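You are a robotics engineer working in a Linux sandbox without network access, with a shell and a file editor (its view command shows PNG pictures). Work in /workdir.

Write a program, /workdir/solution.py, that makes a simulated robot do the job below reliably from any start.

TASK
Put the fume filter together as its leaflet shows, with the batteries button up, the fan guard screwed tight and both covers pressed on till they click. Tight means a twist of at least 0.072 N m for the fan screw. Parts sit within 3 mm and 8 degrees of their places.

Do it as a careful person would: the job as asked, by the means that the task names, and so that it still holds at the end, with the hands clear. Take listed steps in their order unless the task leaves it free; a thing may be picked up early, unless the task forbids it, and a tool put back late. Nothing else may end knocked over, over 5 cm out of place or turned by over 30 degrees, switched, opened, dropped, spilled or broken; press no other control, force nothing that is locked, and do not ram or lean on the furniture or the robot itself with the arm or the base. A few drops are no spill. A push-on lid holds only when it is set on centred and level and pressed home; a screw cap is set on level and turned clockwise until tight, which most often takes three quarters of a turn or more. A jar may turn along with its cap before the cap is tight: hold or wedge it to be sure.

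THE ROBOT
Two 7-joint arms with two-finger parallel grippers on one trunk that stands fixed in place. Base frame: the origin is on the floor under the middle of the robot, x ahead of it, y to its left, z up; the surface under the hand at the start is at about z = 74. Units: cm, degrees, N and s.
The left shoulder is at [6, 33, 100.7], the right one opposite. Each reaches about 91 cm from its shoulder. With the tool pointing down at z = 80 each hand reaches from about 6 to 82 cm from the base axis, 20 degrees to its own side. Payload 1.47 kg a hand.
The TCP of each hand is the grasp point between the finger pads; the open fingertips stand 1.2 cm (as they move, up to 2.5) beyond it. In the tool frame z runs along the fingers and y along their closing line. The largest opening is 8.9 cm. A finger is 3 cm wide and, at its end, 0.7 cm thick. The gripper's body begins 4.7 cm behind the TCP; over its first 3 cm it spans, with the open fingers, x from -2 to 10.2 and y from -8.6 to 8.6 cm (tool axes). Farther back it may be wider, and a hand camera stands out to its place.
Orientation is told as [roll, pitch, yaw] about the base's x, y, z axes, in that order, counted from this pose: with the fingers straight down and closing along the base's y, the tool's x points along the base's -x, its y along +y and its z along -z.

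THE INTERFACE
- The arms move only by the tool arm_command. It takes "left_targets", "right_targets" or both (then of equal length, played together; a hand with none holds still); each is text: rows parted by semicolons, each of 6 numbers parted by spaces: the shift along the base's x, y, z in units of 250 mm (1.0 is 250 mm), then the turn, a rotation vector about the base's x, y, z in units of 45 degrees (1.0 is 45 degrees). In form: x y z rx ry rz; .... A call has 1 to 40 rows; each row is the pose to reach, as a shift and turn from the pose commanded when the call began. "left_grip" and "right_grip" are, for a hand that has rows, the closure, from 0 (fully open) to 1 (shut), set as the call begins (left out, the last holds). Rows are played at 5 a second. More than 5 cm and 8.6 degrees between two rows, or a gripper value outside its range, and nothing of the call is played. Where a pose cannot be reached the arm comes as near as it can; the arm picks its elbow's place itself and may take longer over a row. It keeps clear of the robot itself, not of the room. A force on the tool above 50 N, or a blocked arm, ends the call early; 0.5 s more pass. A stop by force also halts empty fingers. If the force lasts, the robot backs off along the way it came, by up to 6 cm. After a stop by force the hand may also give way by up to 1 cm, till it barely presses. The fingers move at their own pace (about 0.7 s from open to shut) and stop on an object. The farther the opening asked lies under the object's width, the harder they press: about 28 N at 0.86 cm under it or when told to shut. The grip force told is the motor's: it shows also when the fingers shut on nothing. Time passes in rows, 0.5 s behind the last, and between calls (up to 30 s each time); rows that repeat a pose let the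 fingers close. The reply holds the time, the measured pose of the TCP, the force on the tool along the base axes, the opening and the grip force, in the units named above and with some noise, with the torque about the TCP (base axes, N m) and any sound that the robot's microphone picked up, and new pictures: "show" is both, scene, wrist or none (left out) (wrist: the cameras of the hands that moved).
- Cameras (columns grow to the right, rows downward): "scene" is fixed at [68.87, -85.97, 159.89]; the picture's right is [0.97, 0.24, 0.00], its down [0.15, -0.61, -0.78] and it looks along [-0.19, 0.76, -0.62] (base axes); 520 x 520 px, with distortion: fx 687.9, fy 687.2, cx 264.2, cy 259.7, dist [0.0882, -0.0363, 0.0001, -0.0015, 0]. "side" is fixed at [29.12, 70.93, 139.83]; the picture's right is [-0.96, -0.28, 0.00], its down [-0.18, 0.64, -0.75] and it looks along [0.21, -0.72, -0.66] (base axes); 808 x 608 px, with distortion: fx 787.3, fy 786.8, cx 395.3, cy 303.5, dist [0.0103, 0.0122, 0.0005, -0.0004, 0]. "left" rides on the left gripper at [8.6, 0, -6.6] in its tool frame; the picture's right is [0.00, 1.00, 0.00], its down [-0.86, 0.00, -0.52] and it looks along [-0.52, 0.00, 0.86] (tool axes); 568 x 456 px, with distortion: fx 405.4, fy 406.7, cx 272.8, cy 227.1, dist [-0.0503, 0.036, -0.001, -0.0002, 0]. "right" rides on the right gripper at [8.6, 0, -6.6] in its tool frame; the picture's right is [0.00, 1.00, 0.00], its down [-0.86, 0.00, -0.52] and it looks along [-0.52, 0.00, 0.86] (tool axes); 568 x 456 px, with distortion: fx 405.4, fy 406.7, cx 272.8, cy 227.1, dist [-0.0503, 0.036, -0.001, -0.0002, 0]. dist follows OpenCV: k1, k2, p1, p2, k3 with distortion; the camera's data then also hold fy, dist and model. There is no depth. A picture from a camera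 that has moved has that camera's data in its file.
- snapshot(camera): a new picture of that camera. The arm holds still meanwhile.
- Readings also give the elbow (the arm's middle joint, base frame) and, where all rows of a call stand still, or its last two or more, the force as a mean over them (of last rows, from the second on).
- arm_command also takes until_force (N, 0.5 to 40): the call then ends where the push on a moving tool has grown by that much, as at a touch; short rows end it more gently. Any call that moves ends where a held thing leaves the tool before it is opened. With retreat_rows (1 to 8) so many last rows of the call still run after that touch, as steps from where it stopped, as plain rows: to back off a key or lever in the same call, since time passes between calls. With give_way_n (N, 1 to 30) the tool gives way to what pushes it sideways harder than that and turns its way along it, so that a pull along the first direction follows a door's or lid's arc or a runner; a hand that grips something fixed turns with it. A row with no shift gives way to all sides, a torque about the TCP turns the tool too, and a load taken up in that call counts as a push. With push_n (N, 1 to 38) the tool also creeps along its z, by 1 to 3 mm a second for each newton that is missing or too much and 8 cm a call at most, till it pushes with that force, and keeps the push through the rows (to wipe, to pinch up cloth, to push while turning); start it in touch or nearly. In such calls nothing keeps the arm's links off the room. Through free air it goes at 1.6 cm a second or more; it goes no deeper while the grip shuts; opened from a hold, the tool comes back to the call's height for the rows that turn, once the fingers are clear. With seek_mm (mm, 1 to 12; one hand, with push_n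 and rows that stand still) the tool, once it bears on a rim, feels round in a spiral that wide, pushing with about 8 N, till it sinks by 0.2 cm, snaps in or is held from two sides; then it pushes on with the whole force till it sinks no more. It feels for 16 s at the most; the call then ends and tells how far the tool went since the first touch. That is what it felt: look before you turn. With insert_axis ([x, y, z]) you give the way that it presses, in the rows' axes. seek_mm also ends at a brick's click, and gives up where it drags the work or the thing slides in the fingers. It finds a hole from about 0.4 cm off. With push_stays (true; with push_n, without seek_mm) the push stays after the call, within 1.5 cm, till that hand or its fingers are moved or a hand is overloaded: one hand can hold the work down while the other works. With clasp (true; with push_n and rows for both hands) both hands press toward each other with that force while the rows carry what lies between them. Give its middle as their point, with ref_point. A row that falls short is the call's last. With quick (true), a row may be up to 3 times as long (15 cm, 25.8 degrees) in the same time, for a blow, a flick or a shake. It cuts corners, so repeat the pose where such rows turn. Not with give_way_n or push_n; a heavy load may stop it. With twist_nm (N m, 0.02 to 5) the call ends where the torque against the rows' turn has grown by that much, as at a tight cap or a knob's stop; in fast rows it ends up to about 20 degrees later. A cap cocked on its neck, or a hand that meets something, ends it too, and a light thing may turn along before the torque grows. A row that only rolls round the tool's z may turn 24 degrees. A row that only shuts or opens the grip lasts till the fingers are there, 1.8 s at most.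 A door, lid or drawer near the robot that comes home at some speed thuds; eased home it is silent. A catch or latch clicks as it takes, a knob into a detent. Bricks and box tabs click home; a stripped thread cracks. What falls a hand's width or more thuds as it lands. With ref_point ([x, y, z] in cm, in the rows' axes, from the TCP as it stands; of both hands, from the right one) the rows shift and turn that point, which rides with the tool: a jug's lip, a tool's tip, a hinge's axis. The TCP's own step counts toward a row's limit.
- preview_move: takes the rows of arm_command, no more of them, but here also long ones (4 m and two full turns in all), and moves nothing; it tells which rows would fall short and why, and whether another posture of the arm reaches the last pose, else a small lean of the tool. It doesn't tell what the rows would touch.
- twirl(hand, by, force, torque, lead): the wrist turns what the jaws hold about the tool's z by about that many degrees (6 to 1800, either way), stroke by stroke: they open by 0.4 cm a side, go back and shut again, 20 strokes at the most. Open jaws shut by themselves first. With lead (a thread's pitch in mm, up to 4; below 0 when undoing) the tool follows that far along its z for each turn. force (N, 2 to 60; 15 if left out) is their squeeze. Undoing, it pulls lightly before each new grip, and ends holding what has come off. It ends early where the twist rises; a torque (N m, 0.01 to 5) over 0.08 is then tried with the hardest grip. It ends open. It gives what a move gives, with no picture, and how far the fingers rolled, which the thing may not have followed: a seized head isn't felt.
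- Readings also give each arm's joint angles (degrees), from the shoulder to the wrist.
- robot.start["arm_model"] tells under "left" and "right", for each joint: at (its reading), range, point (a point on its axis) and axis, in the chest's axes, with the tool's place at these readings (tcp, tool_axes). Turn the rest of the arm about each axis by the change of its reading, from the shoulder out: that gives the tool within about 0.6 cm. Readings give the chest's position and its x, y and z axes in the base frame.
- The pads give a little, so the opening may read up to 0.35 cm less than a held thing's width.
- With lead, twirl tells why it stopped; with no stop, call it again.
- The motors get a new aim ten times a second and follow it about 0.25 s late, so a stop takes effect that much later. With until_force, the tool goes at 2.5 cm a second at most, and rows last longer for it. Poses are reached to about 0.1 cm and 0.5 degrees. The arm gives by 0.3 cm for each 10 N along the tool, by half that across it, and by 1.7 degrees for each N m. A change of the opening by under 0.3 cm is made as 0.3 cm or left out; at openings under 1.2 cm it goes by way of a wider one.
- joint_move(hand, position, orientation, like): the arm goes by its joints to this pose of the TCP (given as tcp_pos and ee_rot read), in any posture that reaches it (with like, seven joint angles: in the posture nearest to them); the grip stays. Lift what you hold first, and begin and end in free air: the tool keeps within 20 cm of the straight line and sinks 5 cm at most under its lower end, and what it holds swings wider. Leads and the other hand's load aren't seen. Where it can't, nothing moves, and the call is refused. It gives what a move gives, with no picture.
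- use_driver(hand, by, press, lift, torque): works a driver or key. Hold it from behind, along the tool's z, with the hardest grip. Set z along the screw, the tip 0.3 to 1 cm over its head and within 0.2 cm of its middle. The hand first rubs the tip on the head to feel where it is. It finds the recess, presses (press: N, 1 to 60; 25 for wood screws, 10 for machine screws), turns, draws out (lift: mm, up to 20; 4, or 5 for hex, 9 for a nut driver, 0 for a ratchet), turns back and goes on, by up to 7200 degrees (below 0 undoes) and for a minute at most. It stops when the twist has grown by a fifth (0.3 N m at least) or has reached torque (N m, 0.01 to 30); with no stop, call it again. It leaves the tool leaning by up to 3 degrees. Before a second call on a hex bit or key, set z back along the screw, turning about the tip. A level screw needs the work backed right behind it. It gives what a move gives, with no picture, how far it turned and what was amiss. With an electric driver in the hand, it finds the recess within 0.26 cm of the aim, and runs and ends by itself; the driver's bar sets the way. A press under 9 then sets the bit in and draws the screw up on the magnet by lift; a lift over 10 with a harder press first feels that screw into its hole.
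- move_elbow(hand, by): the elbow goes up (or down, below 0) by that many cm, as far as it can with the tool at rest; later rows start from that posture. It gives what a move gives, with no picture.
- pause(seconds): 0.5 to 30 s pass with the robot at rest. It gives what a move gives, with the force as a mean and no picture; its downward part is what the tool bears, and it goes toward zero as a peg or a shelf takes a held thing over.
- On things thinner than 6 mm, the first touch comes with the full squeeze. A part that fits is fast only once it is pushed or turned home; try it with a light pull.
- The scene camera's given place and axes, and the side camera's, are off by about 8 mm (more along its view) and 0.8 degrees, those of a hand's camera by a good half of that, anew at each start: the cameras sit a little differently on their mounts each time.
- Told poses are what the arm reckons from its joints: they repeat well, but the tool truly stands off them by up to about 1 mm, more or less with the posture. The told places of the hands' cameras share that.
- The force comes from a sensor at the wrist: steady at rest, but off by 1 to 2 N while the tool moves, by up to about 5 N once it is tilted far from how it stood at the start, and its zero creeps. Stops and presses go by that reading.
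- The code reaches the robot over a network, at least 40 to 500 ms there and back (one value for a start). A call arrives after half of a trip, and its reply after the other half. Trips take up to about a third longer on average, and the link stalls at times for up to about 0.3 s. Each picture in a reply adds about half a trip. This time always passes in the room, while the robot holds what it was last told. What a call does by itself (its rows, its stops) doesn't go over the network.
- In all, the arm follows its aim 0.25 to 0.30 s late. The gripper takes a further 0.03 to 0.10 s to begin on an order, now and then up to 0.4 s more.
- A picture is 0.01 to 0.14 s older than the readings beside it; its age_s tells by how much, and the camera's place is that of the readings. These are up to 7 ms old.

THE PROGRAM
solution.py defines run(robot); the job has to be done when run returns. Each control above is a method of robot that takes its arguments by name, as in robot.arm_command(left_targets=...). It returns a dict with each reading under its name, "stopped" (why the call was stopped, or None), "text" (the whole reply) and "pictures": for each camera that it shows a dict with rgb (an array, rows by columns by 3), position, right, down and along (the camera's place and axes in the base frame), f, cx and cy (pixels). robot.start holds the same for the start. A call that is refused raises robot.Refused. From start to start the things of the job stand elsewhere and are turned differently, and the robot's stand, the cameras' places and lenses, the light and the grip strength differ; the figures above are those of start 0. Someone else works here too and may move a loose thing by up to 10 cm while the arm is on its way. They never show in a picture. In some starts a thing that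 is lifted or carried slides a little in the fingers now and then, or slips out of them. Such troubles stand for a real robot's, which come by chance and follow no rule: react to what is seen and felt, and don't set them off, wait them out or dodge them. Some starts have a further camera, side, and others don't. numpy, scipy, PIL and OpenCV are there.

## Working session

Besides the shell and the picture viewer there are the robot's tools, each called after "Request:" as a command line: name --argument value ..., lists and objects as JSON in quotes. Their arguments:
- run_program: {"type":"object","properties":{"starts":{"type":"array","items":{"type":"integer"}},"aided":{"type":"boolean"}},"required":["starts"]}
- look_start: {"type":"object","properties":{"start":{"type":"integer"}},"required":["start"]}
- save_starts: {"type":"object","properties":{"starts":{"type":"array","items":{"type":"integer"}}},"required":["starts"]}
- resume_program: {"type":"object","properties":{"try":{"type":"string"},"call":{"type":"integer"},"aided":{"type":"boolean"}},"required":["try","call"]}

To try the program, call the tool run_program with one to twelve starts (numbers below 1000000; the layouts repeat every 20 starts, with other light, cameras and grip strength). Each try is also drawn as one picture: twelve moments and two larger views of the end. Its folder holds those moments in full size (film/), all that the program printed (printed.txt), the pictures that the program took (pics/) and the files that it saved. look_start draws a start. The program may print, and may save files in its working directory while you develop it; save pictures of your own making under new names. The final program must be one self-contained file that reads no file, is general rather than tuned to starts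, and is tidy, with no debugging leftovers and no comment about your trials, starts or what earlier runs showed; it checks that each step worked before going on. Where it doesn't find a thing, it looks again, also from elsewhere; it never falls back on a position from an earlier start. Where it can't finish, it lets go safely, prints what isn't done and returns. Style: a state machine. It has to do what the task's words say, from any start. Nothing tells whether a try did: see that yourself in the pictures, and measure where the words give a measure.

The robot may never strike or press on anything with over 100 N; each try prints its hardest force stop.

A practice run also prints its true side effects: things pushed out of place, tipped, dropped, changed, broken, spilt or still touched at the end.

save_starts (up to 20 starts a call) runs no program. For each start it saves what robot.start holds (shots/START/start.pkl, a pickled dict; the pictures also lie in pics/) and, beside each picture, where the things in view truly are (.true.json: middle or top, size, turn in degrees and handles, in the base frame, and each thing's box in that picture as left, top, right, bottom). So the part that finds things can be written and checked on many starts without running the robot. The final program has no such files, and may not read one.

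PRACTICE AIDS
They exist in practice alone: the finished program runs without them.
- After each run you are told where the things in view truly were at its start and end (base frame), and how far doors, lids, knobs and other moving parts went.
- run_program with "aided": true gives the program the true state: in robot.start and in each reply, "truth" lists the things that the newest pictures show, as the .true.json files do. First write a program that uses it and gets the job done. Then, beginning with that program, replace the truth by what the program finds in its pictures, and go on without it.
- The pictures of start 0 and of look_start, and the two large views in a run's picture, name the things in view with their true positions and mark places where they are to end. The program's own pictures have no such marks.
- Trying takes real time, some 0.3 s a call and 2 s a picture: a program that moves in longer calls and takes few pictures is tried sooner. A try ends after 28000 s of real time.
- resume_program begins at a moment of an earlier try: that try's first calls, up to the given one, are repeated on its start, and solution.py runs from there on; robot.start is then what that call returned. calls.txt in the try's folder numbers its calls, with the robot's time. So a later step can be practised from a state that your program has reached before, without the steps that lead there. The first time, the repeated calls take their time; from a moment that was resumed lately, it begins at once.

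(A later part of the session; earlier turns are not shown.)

Request:
run_program --starts '[69,72,77,60,64,67,68,70,75,62]'

```text
start 69: the program ran to its end; ended at 1021 s after 511 calls; force stops 0; side effects: none; picture: runs/050_start69/film.png
truly, at the start (base frame, cm): green battery middle [41.9, 9.8, 77.5], turned -111.0 degrees; green battery middle [61.6, 27.0, 77.5], turned 136.0 degrees; yellow dust filter middle [45.5, 34.0, 77.5], turned -90.0 degrees; carbon cartridge middle [43.9, 27.1, 77.5], turned 38.0 degrees; carbon cartridge middle [33.8, 28.6, 77.5], turned 153.0 degrees; filter fan middle [32.2, -7.2, 75.6], turned 0.0 degrees; fan guard middle [54.0, -24.7, 75.3], turned -168.0 degrees; fan screw middle [46.4, -7.9, 75.2], turned -39.0 degrees; fan screw middle [34.3, -0.7, 75.2], turned 130.0 degrees; green battery cover middle [32.3, 36.2, 76.1], turned 55.0 degrees; blue cartridge cover middle [31.2, 12.7, 76.1], turned 150.0 degrees; stubby screwdriver middle [42.0, -18.7, 79.7], turned 95.0 degrees; fume filter housing middle [51.5, 7.5, 76.9], turned -90.0 degrees; fume filter parts board middle [46.0, 7.5, 75.9], turned -90.0 degrees; folded teal t-shirt middle [47.7, 59.1, 76.9], turned -89.0 degrees; fume filter leaflet middle [76.4, 2.4, 87.3], turned -89.0 degrees
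truly, at the end (base frame, cm): green battery middle [52.7, 15.0, 77.9], turned -102.0 degrees; green battery middle [50.3, 15.0, 77.9], turned -97.0 degrees; yellow dust filter middle [51.5, 12.0, 77.9], turned -90.0 degrees; carbon cartridge middle [51.5, 10.1, 77.9], turned 90.0 degrees; carbon cartridge middle [51.5, 7.9, 77.9], turned 90.0 degrees; filter fan middle [51.5, 2.1, 79.2], turned -90.0 degrees; fan guard middle [51.5, 2.2, 79.8], turned -90.0 degrees; fan screw middle [54.2, 2.1, 79.4], turned 128.0 degrees; green battery cover middle [51.5, 15.0, 79.7], turned 90.0 degrees; blue cartridge cover middle [51.5, 9.7, 79.7], turned 90.0 degrees; folded teal t-shirt middle [47.7, 59.1, 76.9], turned -89.0 degrees; folded teal t-shirt middle [49.4, 59.6, 74.9], turned -91.0 degrees; stubby screwdriver middle [42.0, -18.7, 79.7], turned 98.0 degrees
The fume filter is put together.

start 72: the program ran to its end; ended at 936 s after 526 calls; force stops 0; side effects: none; picture: runs/050_start72/film.png
truly, at the start (base frame, cm): green battery middle [45.9, 11.2, 77.5], turned 175.0 degrees; green battery middle [31.0, 8.1, 77.5], turned 109.0 degrees; yellow dust filter middle [45.5, 24.0, 77.5], turned -90.0 degrees; carbon cartridge middle [38.3, -8.8, 77.5], turned -176.0 degrees; carbon cartridge middle [41.7, 15.4, 77.5], turned 21.0 degrees; filter fan middle [59.7, -17.3, 75.6], turned -105.0 degrees; fan guard middle [60.5, -32.2, 75.3], turned 172.0 degrees; fan screw middle [63.1, -11.4, 74.8], turned -12.0 degrees; fan screw middle [31.5, -8.3, 75.2], turned -179.0 degrees; green battery cover middle [56.0, 19.6, 76.1], turned 30.0 degrees; blue cartridge cover middle [30.1, -2.0, 76.1], turned -124.0 degrees; stubby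 screwdriver middle [42.0, -28.7, 79.7], turned 95.0 degrees; fume filter housing middle [51.5, -2.5, 76.9], turned -90.0 degrees; fume filter parts board middle [46.0, -2.5, 75.9], turned -90.0 degrees; folded teal t-shirt middle [47.6, 49.1, 76.9], turned -89.0 degrees; folded teal t-shirt middle [49.3, 49.6, 74.9], turned -91.0 degrees
truly, at the end (base frame, cm): green battery middle [50.3, 4.8, 77.9], turned -123.0 degrees; green battery middle [52.8, 4.8, 77.9], turned 120.0 degrees; yellow dust filter middle [51.6, 1.8, 77.9], turned -90.0 degrees; carbon cartridge middle [51.6, -2.3, 77.9], turned -90.0 degrees; carbon cartridge middle [51.6, -0.1, 77.9], turned 90.0 degrees; filter fan middle [51.5, -8.1, 79.2], turned -91.0 degrees; fan guard middle [51.5, -8.1, 79.8], turned 90.0 degrees; fan screw middle [51.1, -13.5, 75.2], turned -171.0 degrees; fan screw middle [54.3, -8.1, 79.5], turned -99.0 degrees; green battery cover middle [56.0, 19.6, 76.1], turned 30.0 degrees; blue cartridge cover middle [30.1, -2.0, 76.1], turned -124.0 degrees; folded teal t-shirt middle [47.6, 49.1, 76.9], turned -89.0 degrees; stubby screwdriver middle [42.0, -28.7, 79.7], turned 95.0 degrees; folded teal t-shirt middle [49.3, 49.6, 74.9], turned -91.0 degrees
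fit, screw: the part has left the fingers
plan, screw: there is no way to take the part
plan, screw: there is no way to take the part
plan, screw: there is no way to take the part
plan, screw: there is no way to take the part
plan, screw: there is no way to take the part
plan, screw: there is no way to take the part
Not done: screw, screwdriver, blue cover, green cover, tightening a screw, tightening a screw

start 77: the program ran to its end; ended at 1556 s after 792 calls; force stops 0; side effects: none; picture: runs/050_start77/film.png
truly, at the start (base frame, cm): green battery middle [31.0, 25.1, 77.5], turned -122.0 degrees; green battery middle [49.3, 15.0, 77.5], turned -31.0 degrees; yellow dust filter middle [45.5, 29.0, 77.5], turned -90.0 degrees; carbon cartridge middle [32.6, -7.2, 77.5], turned 16.0 degrees; carbon cartridge middle [30.4, -0.9, 77.5], turned 47.0 degrees; filter fan middle [41.4, -3.8, 75.6], turned -113.0 degrees; fan guard middle [55.3, -31.6, 75.1], turned 96.0 degrees; fan screw middle [60.2, -3.8, 75.2], turned 5.0 degrees; fan screw middle [37.3, 5.8, 75.2], turned -70.0 degrees; green battery cover middle [60.8, 25.6, 76.1], turned -169.0 degrees; blue cartridge cover middle [36.6, 14.9, 76.1], turned 46.0 degrees; stubby screwdriver middle [42.0, -23.7, 79.7], turned 95.0 degrees; fume filter housing middle [51.5, 2.5, 76.9], turned -90.0 degrees; fume filter parts board middle [46.0, 2.5, 75.9], turned -90.0 degrees; fume filter leaflet middle [76.2, 1.9, 87.3], turned -88.0 degrees; folded teal t-shirt middle [47.6, 54.1, 76.9], turned -89.0 degrees
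truly, at the end (base frame, cm): green battery middle [50.1, 9.9, 77.9], turned -60.0 degrees; green battery middle [52.5, 9.9, 77.9], turned -42.0 degrees; yellow dust filter middle [51.3, 6.9, 77.9], turned 90.0 degrees; carbon cartridge middle [51.3, 2.8, 77.9], turned 90.0 degrees; carbon cartridge middle [51.3, 5.0, 77.9], turned -90.0 degrees; filter fan middle [51.3, -3.0, 79.2], turned -89.0 degrees; fan guard middle [51.3, -3.0, 79.8], turned -88.0 degrees; fan screw middle [48.6, -3.0, 79.4], turned 6.0 degrees; fan screw middle [54.0, -3.0, 79.4], turned -86.0 degrees; green battery cover middle [51.3, 9.9, 79.7], turned 90.0 degrees; blue cartridge cover middle [51.3, 4.6, 79.7], turned 90.0 degrees; folded teal t-shirt middle [47.6, 54.1, 76.9], turned -89.0 degrees; folded teal t-shirt middle [49.3, 54.6, 74.9], turned -91.0 degrees; stubby screwdriver middle [41.8, -23.8, 79.7], turned 100.0 degrees
fit, yellow filter: the part has left the fingers
fit, screw: the part has left the fingers
The fume filter is put together.

start 60: the program ran to its end; ended at 1396 s after 640 calls; force stops 0; side effects: none; picture: runs/050_start60/film.png
truly, at the start (base frame, cm): green battery middle [44.2, -1.2, 77.5], turned -69.0 degrees; green battery middle [44.0, 34.9, 77.5], turned 62.0 degrees; yellow dust filter middle [50.5, 34.0, 77.5], turned -90.0 degrees; carbon cartridge middle [64.4, 24.1, 77.5], turned 36.0 degrees; carbon cartridge middle [56.8, 28.6, 77.5], turned 92.0 degrees; filter fan middle [44.7, 8.3, 75.6], turned 59.0 degrees; fan guard middle [54.6, -18.8, 75.3], turned -33.0 degrees; fan screw middle [39.8, -14.3, 75.2], turned 149.0 degrees; fan screw middle [63.5, -1.5, 75.2], turned -1.0 degrees; green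 battery cover middle [64.3, 31.6, 76.1], turned 49.0 degrees; blue cartridge cover middle [56.4, 22.2, 76.1], turned -67.0 degrees; stubby screwdriver middle [47.0, -18.6, 79.7], turned 95.0 degrees; fume filter housing middle [56.5, 7.5, 76.9], turned -90.0 degrees; fume filter parts board middle [51.0, 7.5, 75.9], turned -90.0 degrees
truly, at the end (base frame, cm): green battery middle [57.8, 14.9, 77.9], turned -81.0 degrees; green battery middle [55.3, 14.9, 77.9], turned -146.0 degrees; yellow dust filter middle [56.6, 11.9, 77.9], turned -90.0 degrees; carbon cartridge middle [56.6, 7.8, 77.9], turned 90.0 degrees; carbon cartridge middle [56.6, 10.0, 77.9], turned 90.0 degrees; filter fan middle [56.5, 2.0, 79.2], turned 90.0 degrees; fan guard middle [56.5, 2.0, 79.8], turned -89.0 degrees; fan screw middle [53.8, 2.0, 79.4], turned -10.0 degrees; fan screw middle [59.2, 2.0, 79.4], turned -41.0 degrees; green battery cover middle [56.6, 14.9, 79.7], turned 90.0 degrees; blue cartridge cover middle [56.5, 9.6, 79.7], turned -91.0 degrees; folded teal t-shirt middle [52.6, 59.1, 76.9], turned -89.0 degrees; folded teal t-shirt middle [54.3, 59.6, 74.9], turned -91.0 degrees; stubby screwdriver middle [47.1, -18.8, 79.7], turned 96.0 degrees
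fit, battery: the part has left the fingers
take, screw: the fingers missed the part
fit, screw: the part has left the fingers
The fume filter is put together.

start 64: the program ran to its end; ended at 1031 s after 511 calls; force stops 0; side effects: none; picture: runs/050_start64/film.png
truly, at the start (base frame, cm): green battery middle [53.9, 17.4, 77.5], turned 15.0 degrees; green battery middle [47.7, 19.2, 77.5], turned 31.0 degrees; yellow dust filter middle [55.5, 34.0, 77.5], turned -90.0 degrees; carbon cartridge middle [48.0, 12.3, 77.5], turned -90.0 degrees; carbon cartridge middle [62.1, 35.4, 77.5], turned -41.0 degrees; filter fan middle [42.9, 1.9, 75.6], turned -71.0 degrees; fan guard middle [68.2, -20.1, 75.3], turned -108.0 degrees; fan screw middle [50.4, 2.5, 75.2], turned -30.0 degrees; fan screw middle [48.4, -15.1, 75.2], turned -21.0 degrees; green battery cover middle [63.9, 27.5, 76.1], turned 121.0 degrees; blue cartridge cover middle [42.9, 26.2, 76.1], turned -64.0 degrees; stubby screwdriver middle [52.0, -18.7, 79.7], turned 95.0 degrees; folded teal t-shirt middle [57.7, 59.1, 76.9], turned -89.0 degrees; folded teal t-shirt middle [59.4, 59.6, 74.9], turned -91.0 degrees; fume filter parts board middle [56.0, 7.5, 75.9], turned -90.0 degrees; fume filter housing middle [61.5, 7.5, 76.9], turned -90.0 degrees
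truly, at the end (base frame, cm): green battery middle [60.1, 14.8, 77.9], turned 124.0 degrees; green battery middle [62.4, 14.8, 77.9], turned 58.0 degrees; yellow dust filter middle [61.2, 11.8, 77.9], turned 90.0 degrees; carbon cartridge middle [61.2, 9.9, 77.9], turned -90.0 degrees; carbon cartridge middle [61.2, 7.7, 77.9], turned -90.0 degrees; filter fan middle [61.2, 1.9, 79.2], turned -90.0 degrees; fan guard middle [61.2, 1.8, 79.8], turned -90.0 degrees; fan screw middle [58.6, 1.9, 79.4], turned 98.0 degrees; fan screw middle [64.0, 1.9, 79.4], turned 100.0 degrees; green battery cover middle [61.2, 14.8, 79.7], turned 90.0 degrees; blue cartridge cover middle [61.3, 9.5, 79.7], turned -90.0 degrees; folded teal t-shirt middle [57.7, 59.1, 76.9], turned -89.0 degrees; folded teal t-shirt middle [59.4, 59.6, 74.9], turned -91.0 degrees
The fume filter is put together.

start 67: the program ran to its end; ended at 1653 s after 851 calls; force stops 1, the hardest at 57 N; side effects: none; picture: runs/050_start67/film.png
truly, at the start (base frame, cm): green battery middle [66.3, -24.9, 77.5], turned 17.0 degrees; green battery middle [65.5, 3.4, 77.5], turned 36.0 degrees; yellow dust filter middle [50.5, 19.0, 77.5], turned -90.0 degrees; carbon cartridge middle [38.3, -4.0, 77.5], turned -175.0 degrees; carbon cartridge middle [45.7, 11.1, 77.5], turned -43.0 degrees; filter fan middle [46.5, -6.5, 75.6], turned 1.0 degrees; fan guard middle [66.7, -38.0, 75.3], turned -78.0 degrees; fan screw middle [45.4, -18.5, 75.2], turned -138.0 degrees; fan screw middle [63.6, -4.0, 75.2], turned 72.0 degrees; green battery cover middle [64.8, 18.2, 76.1], turned -5.0 degrees; blue cartridge cover middle [42.4, 20.5, 76.1], turned 168.0 degrees; folded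 teal t-shirt middle [52.7, 44.1, 76.9], turned -89.0 degrees; stubby screwdriver middle [47.0, -33.7, 79.7], turned 95.0 degrees; folded teal t-shirt middle [54.4, 44.6, 74.9], turned -91.0 degrees; fume filter housing middle [56.5, -7.5, 76.9], turned -90.0 degrees; fume filter parts board middle [51.0, -7.5, 75.9], turned -90.0 degrees
truly, at the end (base frame, cm): green battery middle [55.3, 0.6, 77.9], turned 79.0 degrees; green battery middle [57.6, 0.6, 77.9], turned 56.0 degrees; yellow dust filter middle [56.5, -2.3, 77.9], turned -90.0 degrees; carbon cartridge middle [56.5, -6.5, 77.9], turned -90.0 degrees; carbon cartridge middle [56.5, -4.3, 77.9], turned -90.0 degrees; filter fan middle [56.6, -12.2, 79.2], turned 90.0 degrees; fan guard middle [56.6, -12.2, 79.8], turned 90.0 degrees; fan screw middle [59.3, -12.2, 79.4], turned -32.0 degrees; fan screw middle [53.9, -12.3, 79.4], turned 43.0 degrees; green battery cover middle [38.1, 17.7, 76.1], turned -57.0 degrees; blue cartridge cover middle [56.5, -4.7, 79.7], turned 90.0 degrees; stubby screwdriver middle [47.2, -32.8, 79.7], turned 131.0 degrees; folded teal t-shirt middle [52.7, 44.1, 76.9], turned -89.0 degrees; folded teal t-shirt middle [54.4, 44.6, 74.9], turned -91.0 degrees
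calibrate, battery: the housing is not seen clearly
calibrate, battery: the housing is not seen clearly
calibrate, battery: the housing is not seen clearly
calibrate, battery: the housing is not seen clearly
fit, fan: the part has slid too far in the fingers
fit, fan: the part has slid too far in the fingers
take, screw: the arm was stopped on its way
take, screw: the fingers met something
fit, green cover: the part does not go in
set_down, green cover: something is in the way
set_down, green cover: something is in the way
set_down, green cover: something is in the way
set_down, green cover: something is in the way
set_down, green cover: something is in the way
Not done: green cover

start 68: the program ran to its end; ended at 699 s after 404 calls; force stops 0; side effects: none; picture: runs/050_start68/film.png
truly, at the start (base frame, cm): green battery middle [39.8, 13.4, 77.5], turned 3.0 degrees; green battery middle [60.2, 13.0, 77.5], turned -71.0 degrees; yellow dust filter middle [45.5, 24.0, 77.5], turned -90.0 degrees; carbon cartridge middle [32.3, 6.6, 77.5], turned -3.0 degrees; carbon cartridge middle [62.1, -3.5, 77.5], turned 162.0 degrees; filter fan middle [52.6, -16.5, 75.6], turned 88.0 degrees; fan guard middle [54.6, -36.4, 75.2], turned 54.0 degrees; fan screw middle [36.5, -17.3, 75.2], turned 81.0 degrees; fan screw middle [51.5, -24.8, 75.2], turned 46.0 degrees; green battery cover middle [45.5, 15.7, 76.1], turned 6.0 degrees; blue cartridge cover middle [34.6, -1.7, 76.1], turned 45.0 degrees; stubby screwdriver middle [42.0, -28.7, 79.7], turned 95.0 degrees; fume filter housing middle [51.5, -2.5, 76.9], turned -90.0 degrees; fume filter parts board middle [46.0, -2.5, 75.9], turned -90.0 degrees; fume filter leaflet middle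 [75.0, -2.5, 87.3], turned -90.0 degrees; folded teal t-shirt middle [47.6, 49.1, 76.9], turned -89.0 degrees
truly, at the end (base frame, cm): green battery middle [50.2, 4.9, 77.9], turned -55.0 degrees; green battery middle [52.6, 4.9, 77.9], turned -64.0 degrees; yellow dust filter middle [51.4, 1.9, 77.9], turned -89.0 degrees; carbon cartridge middle [51.4, -2.2, 77.9], turned -90.0 degrees; carbon cartridge middle [51.4, 0.0, 77.9], turned 90.0 degrees; filter fan middle [51.3, -8.0, 79.2], turned 91.0 degrees; fan guard middle [51.5, -6.5, 80.2], turned -92.0 degrees; fan screw middle [36.4, -17.3, 75.2], turned 81.0 degrees; fan screw middle [51.4, -24.9, 75.2], turned 46.0 degrees; green battery cover middle [45.4, 15.7, 76.1], turned 6.0 degrees; blue cartridge cover middle [34.5, -1.7, 76.1], turned 45.0 degrees; folded teal t-shirt middle [47.6, 49.1, 76.9], turned -89.0 degrees; stubby screwdriver middle [41.9, -28.7, 79.7], turned 95.0 degrees; folded teal t-shirt middle [49.3, 49.6, 74.9], turned -91.0 degrees
fit, fan guard: the part has left the fingers
plan, fan guard: there is no way to take the part
plan, fan guard: there is no way to take the part
plan, fan guard: there is no way to take the part
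take, fan guard: the fingers missed the part
Not done: fan guard, screw, screw, screwdriver, blue cover, green cover, tightening a screw, tightening a screw

start 70: the program ran to its end; ended at 589 s after 342 calls; force stops 0; side effects: none; picture: runs/050_start70/film.png
truly, at the start (base frame, cm): green battery middle [40.8, -13.7, 77.5], turned 9.0 degrees; green battery middle [37.5, -2.6, 77.5], turned -9.0 degrees; yellow dust filter middle [50.5, 19.0, 77.5], turned -90.0 degrees; carbon cartridge middle [37.5, 3.2, 77.5], turned -99.0 degrees; carbon cartridge middle [41.3, -6.6, 77.5], turned 160.0 degrees; filter fan middle [39.9, -21.0, 75.6], turned 28.0 degrees; fan guard middle [55.1, -40.4, 75.3], turned -16.0 degrees; fan screw middle [41.1, -27.0, 75.2], turned 148.0 degrees; fan screw middle [66.5, -21.1, 75.2], turned 52.0 degrees; green battery cover middle [45.6, 8.0, 76.1], turned -142.0 degrees; blue cartridge cover middle [56.7, 8.8, 76.1], turned -96.0 degrees; stubby screwdriver middle [47.0, -33.6, 79.7], turned 95.0 degrees; fume filter parts board middle [51.0, -7.5, 75.9], turned -90.0 degrees; fume filter housing middle [56.5, -7.5, 76.9], turned -90.0 degrees
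truly, at the end (base frame, cm): green battery middle [57.8, -0.2, 77.9], turned 15.0 degrees; green battery middle [22.3, 6.7, 5.5], turned 22.0 degrees; yellow dust filter middle [50.5, 19.0, 77.5], turned -90.0 degrees; carbon cartridge middle [37.5, 3.2, 77.5], turned -99.0 degrees; carbon cartridge middle [41.3, -6.6, 77.5], turned 160.0 degrees; filter fan middle [39.9, -21.0, 75.6], turned 28.0 degrees; fan guard middle [55.1, -40.4, 75.3], turned -16.0 degrees; fan screw middle [41.1, -27.0, 75.2], turned 148.0 degrees; fan screw middle [66.5, -21.1, 75.2], turned 52.0 degrees; green battery cover middle [45.6, 8.0, 76.1], turned -142.0 degrees; blue cartridge cover middle [56.7, 8.8, 76.1], turned -96.0 degrees; stubby screwdriver middle [47.0, -33.6, 79.7], turned 95.0 degrees; folded teal t-shirt middle [52.6, 44.1, 76.9], turned -89.0 degrees; folded teal t-shirt middle [54.4, 44.6, 74.9], turned -91.0 degrees
take, battery: the part has left the fingers
survey, battery: the part is not found
survey, battery: the part is not found
survey, battery: the part is not found
survey, battery: the part is not found
survey, battery: the part is not found
Not done: battery, yellow filter, carbon cartridge, carbon cartridge, fan, fan guard, screw, screw, screwdriver, blue cover, green cover, tightening a screw, tightening a screw

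start 75: the program ran to its end; ended at 1535 s after 763 calls; force stops 0; side effects: none; picture: runs/050_start75/film.png
truly, at the start (base frame, cm): green battery middle [51.6, -0.7, 77.5], turned 114.0 degrees; green battery middle [60.3, 14.2, 77.5], turned -177.0 degrees; yellow dust filter middle [55.5, 29.0, 77.5], turned -90.0 degrees; carbon cartridge middle [47.3, -6.6, 77.5], turned 118.0 degrees; carbon cartridge middle [42.4, 12.0, 77.5], turned -101.0 degrees; filter fan middle [52.2, 11.5, 75.6], turned 179.0 degrees; fan guard middle [59.6, -27.9, 75.3], turned -118.0 degrees; fan screw middle [69.0, 4.9, 75.2], turned 1.0 degrees; fan screw middle [73.8, 7.6, 74.7], turned 0.0 degrees; green battery cover middle [42.4, 19.1, 76.1], turned -133.0 degrees; blue cartridge cover middle [44.0, 4.7, 76.1], turned -157.0 degrees; stubby screwdriver middle [52.0, -23.6, 79.7], turned 95.0 degrees; fume filter parts board middle [56.0, 2.5, 75.9], turned -90.0 degrees; fume filter housing middle [61.5, 2.5, 76.9], turned -90.0 degrees
truly, at the end (base frame, cm): green battery middle [62.8, 8.8, 78.0], turned 132.0 degrees; green battery middle [60.4, 8.9, 78.0], turned -120.0 degrees; yellow dust filter middle [61.5, 5.8, 78.1], turned -90.0 degrees; carbon cartridge middle [61.5, 1.7, 78.3], turned 90.0 degrees; carbon cartridge middle [61.5, 3.9, 78.2], turned -90.0 degrees; filter fan middle [61.5, -4.0, 79.8], turned 90.0 degrees; fan guard middle [61.6, -3.9, 80.5], turned 90.0 degrees; fan screw middle [58.8, -4.0, 80.1], turned 99.0 degrees; fan screw middle [64.2, -4.0, 80.0], turned 113.0 degrees; green battery cover middle [42.4, 19.1, 76.1], turned -133.0 degrees; blue cartridge cover middle [61.5, 3.8, 80.4], turned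 -86.0 degrees; folded teal t-shirt middle [57.6, 54.1, 76.9], turned -89.0 degrees; folded teal t-shirt middle [59.3, 54.6, 74.9], turned -91.0 degrees; stubby screwdriver middle [52.1, -23.6, 79.7], turned 120.0 degrees
fit, blue cover: the part does not go in
fit, blue cover: the part does not go in
fit, blue cover: the part does not go in
fit, blue cover: the part does not go in
Not done: blue cover, green cover

start 62: the program ran to its end; ended at 1599 s after 813 calls; force stops 0; side effects: none; picture: runs/050_start62/film.png
truly, at the start (base frame, cm): green battery middle [49.4, 24.7, 77.5], turned -163.0 degrees; green battery middle [60.3, 17.8, 77.5], turned 18.0 degrees; yellow dust filter middle [55.5, 29.0, 77.5], turned -90.0 degrees; carbon cartridge middle [44.1, 14.2, 77.5], turned -13.0 degrees; carbon cartridge middle [43.9, 3.7, 77.5], turned 53.0 degrees; filter fan middle [51.1, 5.5, 75.6], turned 169.0 degrees; fan guard middle [61.2, -27.2, 75.3], turned 77.0 degrees; fan screw middle [47.9, -16.2, 75.2], turned -171.0 degrees; fan screw middle [69.3, 12.0, 75.2], turned -58.0 degrees; green battery cover middle [74.0, 30.6, 75.8], turned 81.0 degrees; blue cartridge cover middle [41.1, 23.6, 76.1], turned -162.0 degrees; stubby screwdriver middle [52.0, -23.7, 79.7], turned 95.0 degrees; fume filter parts board middle [56.0, 2.5, 75.9], turned -90.0 degrees; fume filter housing middle [61.5, 2.5, 76.9], turned -90.0 degrees
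truly, at the end (base frame, cm): green battery middle [62.7, 8.8, 78.0], turned -149.0 degrees; green battery middle [60.3, 8.8, 78.0], turned 132.0 degrees; yellow dust filter middle [64.7, 18.4, 77.2], turned -89.0 degrees; carbon cartridge middle [61.4, 3.9, 78.2], turned 90.0 degrees; carbon cartridge middle [61.5, 1.7, 78.3], turned 90.0 degrees; filter fan middle [61.4, -4.1, 79.8], turned 90.0 degrees; fan guard middle [61.4, -4.0, 80.4], turned -90.0 degrees; fan screw middle [58.7, -4.1, 80.0], turned -168.0 degrees; fan screw middle [64.1, -4.1, 80.0], turned 177.0 degrees; green battery cover middle [74.2, 30.7, 75.8], turned 82.0 degrees; blue cartridge cover middle [61.5, 4.8, 81.8], turned -89.0 degrees; folded teal t-shirt middle [57.7, 54.1, 76.9], turned -89.0 degrees; folded teal t-shirt middle [59.4, 54.6, 74.9], turned -91.0 degrees; stubby screwdriver middle [51.9, -23.4, 79.7], turned 90.0 degrees
fit, yellow filter: the part has left the fingers
fit, blue cover: the part does not go in
fit, blue cover: the part does not go in
fit, blue cover: the part does not go in
fit, blue cover: the part does not go in
Not done: blue cover, green cover
```

```bash
cd /workdir/tmp; grep -c BUG ../runs/050_*/log.txt | grep -v ":0"; for r in 050_start75 050_start62; do echo "--- $r"; ./lg $r 0 900 n | cut -c1-150 | grep -E "^housing|== (DRIVE|FIT)|twirl|tip|TROUBLE" | awk '/== FIT.*screw /{p=1} p' | head -42; done
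```

```text
--- 050_start75
== FIT @262 screw setbacks=0 cpu=36 wall=529
== FIT @302 screw setbacks=0.5 cpu=38 wall=621
housing [-0.07 0.03 -0. 0. 0. 0.4 ] 0.66 591
twirl 's rolled: 1086.0\nstrokes: 8' |
housing [ 0.14 -0.12 0. -0. -0. -0.76] 0.87 517
== FIT @375 screw setbacks=0.5 cpu=45 wall=1016
housing [-0.1 0.04 0. 0. 0. 0. ] 1.0 12
== FIT @400 screw setbacks=1.0 cpu=47 wall=1088
housing [-0. 0. 0. 0. 0. 0.14] 0.75 359
twirl 's rolled: 858.0\nstrokes: 7' |
housing [-0.12 0.11 -0. 0. 0. 0.58] 0.76 521
== DRIVE @430 screwdriver setbacks=0 cpu=48 wall=1308
housing [ 0.05 -0.03 0. -0. -0. -0.01] 0.84 547
stopped: the twist has grown tip [5.58 2.68 2.01]
housing [-0.02 -0. 0. -0. -0. -0.09] 0.79 543
opped: the twist has grown tip [ 5.6 -2.53 2.05]
== FIT @450 screwdriver setbacks=0 cpu=53 wall=1587
housing [0. 0. 0. 0. 0. 0.] 0.0 0
== FIT @479 blue cover setbacks=0 cpu=56 wall=1646
housing [ 0.36 -0.12 -0. 0. 0. 0.13] 0.27 172
housing [ 0.35 -0.08 -0. -0. -0. -0.4 ] 0.3 172
housing [ 0.31 -0.06 -0. -0. -0. -0.38] 0.26 171
TROUBLE the part does not go in
== FIT @553 blue cover setbacks=1.5 cpu=65 wall=1954
housing [-0.09 0.1 -0. 0. 0. 0.23] 0.22 241
housing [ 0.25 0.09 -0. 0. 0. 0.04] 0.22 236
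housing [-0.22 0.13 -0. 0. 0. 0.32] 0.2 263
TROUBLE the part does not go in
housing [ 1.24 0.11 -0. 0. 0. 0.14] 0.37 4412
== FIT @643 blue cover setbacks=3.0 cpu=79 wall=2287
housing [ 0.8 -0.03 -0. -0. -0. -0.34] 0.28 210
housing [ 0.12 0.1 -0. 0. 0. 0.01] 0.21 236
housing [-0.2 0.11 -0. 0. 0. 0.11] 0.2 259
TROUBLE the part does not go in
== FIT @715 blue cover setbacks=4.5 cpu=88 wall=2565
housing [ 0.5 0.01 -0. -0. -0. -0.14] 0.3 192
housing [-0.15 -0.19 0. -0. -0. -1.09] 0.24 187
housing [-0.09 0.03 0. -0. -0. -0.06] 0.29 191
TROUBLE the part does not go in
--- 050_start62
== FIT @311 screw setbacks=0.5 cpu=47 wall=587
== FIT @335 screw setbacks=1.0 cpu=48 wall=636
housing [-0.02 0.01 -0. -0. 0. 0.47] 0.68 507
twirl 's rolled: 1170.0\nstrokes: 7' |
housing [ 0.11 0.02 -0. 0. -0. -0.51] 0.71 813
== FIT @406 screw setbacks=0.5 cpu=58 wall=959
== FIT @430 screw setbacks=1.0 cpu=59 wall=1013
housing [ 0.01 -0.02 0. -0. 0. 0.09] 0.74 547
twirl 's rolled: 1170.0\nstrokes: 7' |
housing [-0.06 0.04 -0. 0. -0. -0.01] 0.74 641
== DRIVE @458 screwdriver setbacks=0 cpu=61 wall=1231
housing [ 0.04 -0.05 0. 0. -0. -0.25] 0.81 539
pped: the twist has grown tip [5.57 2.7 1.97]
housing [ 0.01 0.03 -0. -0. 0. 0.1 ] 0.79 543
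opped: the twist has grown tip [ 5.57 -2.68 2.08]
== FIT @478 screwdriver setbacks=0 cpu=65 wall=1468
== FIT @525 blue cover setbacks=0 cpu=68 wall=1565
housing [-0.14 0.13 -0. -0. 0. 0.08] 0.28 223
housing [ 0.19 0.12 -0. -0. 0. 0.25] 0.3 210
housing [ 0.45 0.11 -0. -0. 0. 0.51] 0.3 221
TROUBLE the part does not go in
== FIT @599 blue cover setbacks=1.5 cpu=73 wall=1878
housing [ 0.46 0.1 -0. -0. 0. 0.54] 0.27 291
housing [-0.1 0.11 -0. -0. 0. 0.16] 0.24 296
housing [-0.09 0.12 -0. -0. 0. 0.07] 0.27 291
TROUBLE the part does not go in
housing [ 1.18 0.15 0. -0. 0. 0.53] 0.41 4507
== FIT @690 blue cover setbacks=3.0 cpu=82 wall=2200
housing [-0.08 0.11 -0. -0. 0. 0.26] 0.24 289
housing [ 0.38 0.14 -0. -0. 0. 0.36] 0.25 293
housing [-0.08 0.16 -0. -0. 0. 0.17] 0.25 294
TROUBLE the part does not go in
== FIT @763 blue cover setbacks=4.5 cpu=86 wall=2460
housing [ 0.08 0.18 -0. -0. 0. 0.86] 0.35 339
housing [ 0.04 0.09 -0. -0. 0. 0.07] 0.29 282
housing [ 0.75 0.18 -0. -0. 0. 0.81] 0.36 292
TROUBLE the part does not go in
```

View /workdir/runs/050_start75/film.png

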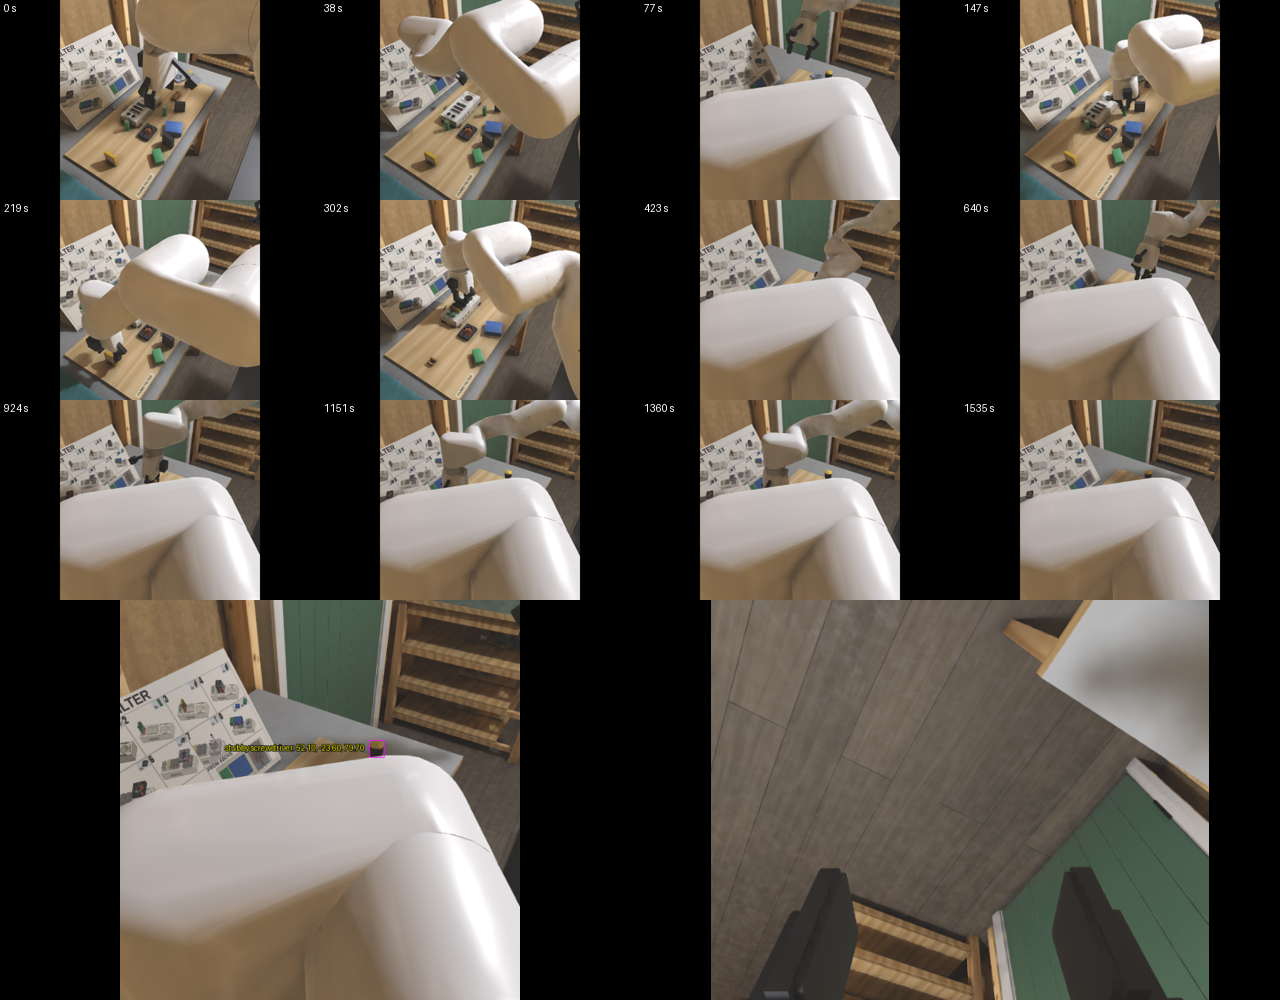

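```bash
cd /workdir/tmp; ./lg 050_start75 434 453 | cut -c1-170 | grep -E "#"; echo; ./lg 050_start62 466 481 | cut -c1-170| grep -E "#"; python3 ov.py 200 1 050_start75:444,452,454 050_start62:472,480,482
```

```text
 #434 look right
 #435 r n=1 {uf: 4} p=[64.28 -2.9 90.56] r=[-0.1 0.1 -89.9] f=[0.6 0.2 -1.1] w=3.45
 #436 r n=2 {uf: 4} p=[64.27 -3.02 90.11] r=[-0.1 0.1 -89.9] f=[0.2 0.5 -1.3] w=3.45
 #437 r n=2 {uf: 4} p=[64.16 -3.01 89.52] r=[0.1 -0.3 -90.0] f=[0.2 0.4 -1.1] w=3.45
 #438 r use_drive n=1 {'by': 3600 'press': 10 'lift': 4 'torque': 0.11} p=[64.16 -3.0 88.36] r=[-1.0 -0.2 108.1] f=[0.3 0.2 0.6] w=3.45 has grown {'turned': 146.0}
 #439 r n=4 p=[64.15 -3.08 92.0] r=[-1.0 -0.2 108.1] f=[0.7 0.6 -1.5] w=3.45
 #440 r joint_mov n=1 p=[64.25 -3.04 92.01] r=[0.1 -0.2 -90.4] f=[0.1 0.6 -1.1] w=3.45
 #441 r n=3 p=[58.8 -3.0 93.46] r=[0.0 -0.2 -89.9] f=[-0.1 0.3 -1.0] w=3.45
 #442 look right
 #443 r n=3 {uf: 5} p=[58.81 -3.03 90.93] r=[0.0 -0.2 -90.0] f=[0.2 0.6 -1.2] w=3.45
 #444 look right
 #445 r n=1 {uf: 4} p=[58.83 -3.01 90.49] r=[0.0 -0.2 -90.0] f=[0.2 0.5 -1.1] w=3.45
 #446 r n=1 {uf: 4} p=[58.86 -2.99 89.97] r=[-0.3 0.3 -90.0] f=[0.1 0.4 -0.8] w=3.45
 #447 r n=1 {uf: 4} p=[58.81 -2.93 89.55] r=[0.5 0.1 -90.0] f=[0.4 0.3 -1.4] w=3.45
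 #448 r use_drive n=1 {'by': 3600 'press': 10 'lift': 4 'torque': 0.11} p=[58.77 -2.99 88.37] r=[0.5 1.8 -174.1] f=[0.3 0.3 0.0] w=3.36 has grown {'turned': 603.0}
 #449 r n=4 p=[58.76 -2.96 92.32] r=[0.5 2.0 -174.0] f=[-0.3 0.1 -0.9] w=3.36
 #450 r joint_mov n=1 p=[58.77 -2.91 92.15] r=[0.5 0.0 -90.0] f=[0.5 0.4 -1.4] w=3.36
 #451 r n=11 p=[52.28 -24.18 89.23] r=[-0.2 1.6 -79.5] f=[0.4 0.4 -1.1] w=3.36
 #452 look right
 #453 r n=3 {uf: 5} p=[52.24 -24.21 86.69] r=[-0.3 1.6 -79.5] f=[0.4 0.2 -1.1] w=3.36

 #466 r use_drive n=1 {'by': 3600 'press': 10 'lift': 4 'torque': 0.11} p=[64.03 -2.94 88.51] r=[-0.9 1.2 173.5] f=[-0.6 -0.4 0.3] w=3.37 has grown {'turned': 79.0}
 #467 r n=4 p=[64.04 -2.94 92.19] r=[-0.9 1.2 173.6] f=[-0.8 -0.5 -1.3] w=3.37
 #468 r joint_mov n=1 p=[64.01 -2.82 92.21] r=[0.1 -0.5 -89.8] f=[-0.8 -0.6 -1.0] w=3.37
 #469 r n=3 p=[58.62 -2.78 93.67] r=[0.0 0.0 -89.9] f=[-0.5 -0.6 -0.7] w=3.37
 #470 look right
 #471 r n=3 {uf: 5} p=[58.62 -2.81 91.14] r=[0.0 0.0 -89.9] f=[-0.8 -0.6 -0.7] w=3.37
 #472 look right
 #473 r n=2 {uf: 4} p=[58.6 -2.84 90.67] r=[0.0 0.0 -89.9] f=[-0.6 -0.7 -0.9] w=3.37
 #474 r n=2 {uf: 4} p=[58.66 -2.9 90.1] r=[0.0 0.0 -89.9] f=[-0.5 -0.7 -0.8] w=3.37
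 #475 r n=1 {uf: 4} p=[58.59 -2.91 89.63] r=[0.0 0.0 -89.9] f=[-0.5 -0.5 -0.7] w=3.37
 #476 r use_drive n=1 {'by': 3600 'press': 10 'lift': 4 'torque': 0.11} p=[58.66 -3.01 88.51] r=[-1.1 1.0 -170.7] f=[-0.8 -0.5 0.2] w=3.37 has grown {'turned': 280.0}
 #477 r n=4 p=[58.73 -2.98 92.36] r=[-1.1 1.2 -170.6] f=[-0.8 -0.8 -0.3] w=3.37
 #478 r joint_mov n=1 p=[58.66 -2.89 92.29] r=[-0.1 0.3 -90.2] f=[-0.7 -0.8 -0.9] w=3.37
 #479 r n=26 p=[51.96 -23.89 89.37] r=[-1.0 0.3 100.5] f=[-0.8 -0.6 -0.7] w=3.37
 #480 look right
 #481 r n=3 {uf: 5} p=[51.96 -23.83 86.84] r=[-1.0 0.3 100.5] f=[-0.8 -0.6 -0.8] w=3.37
```

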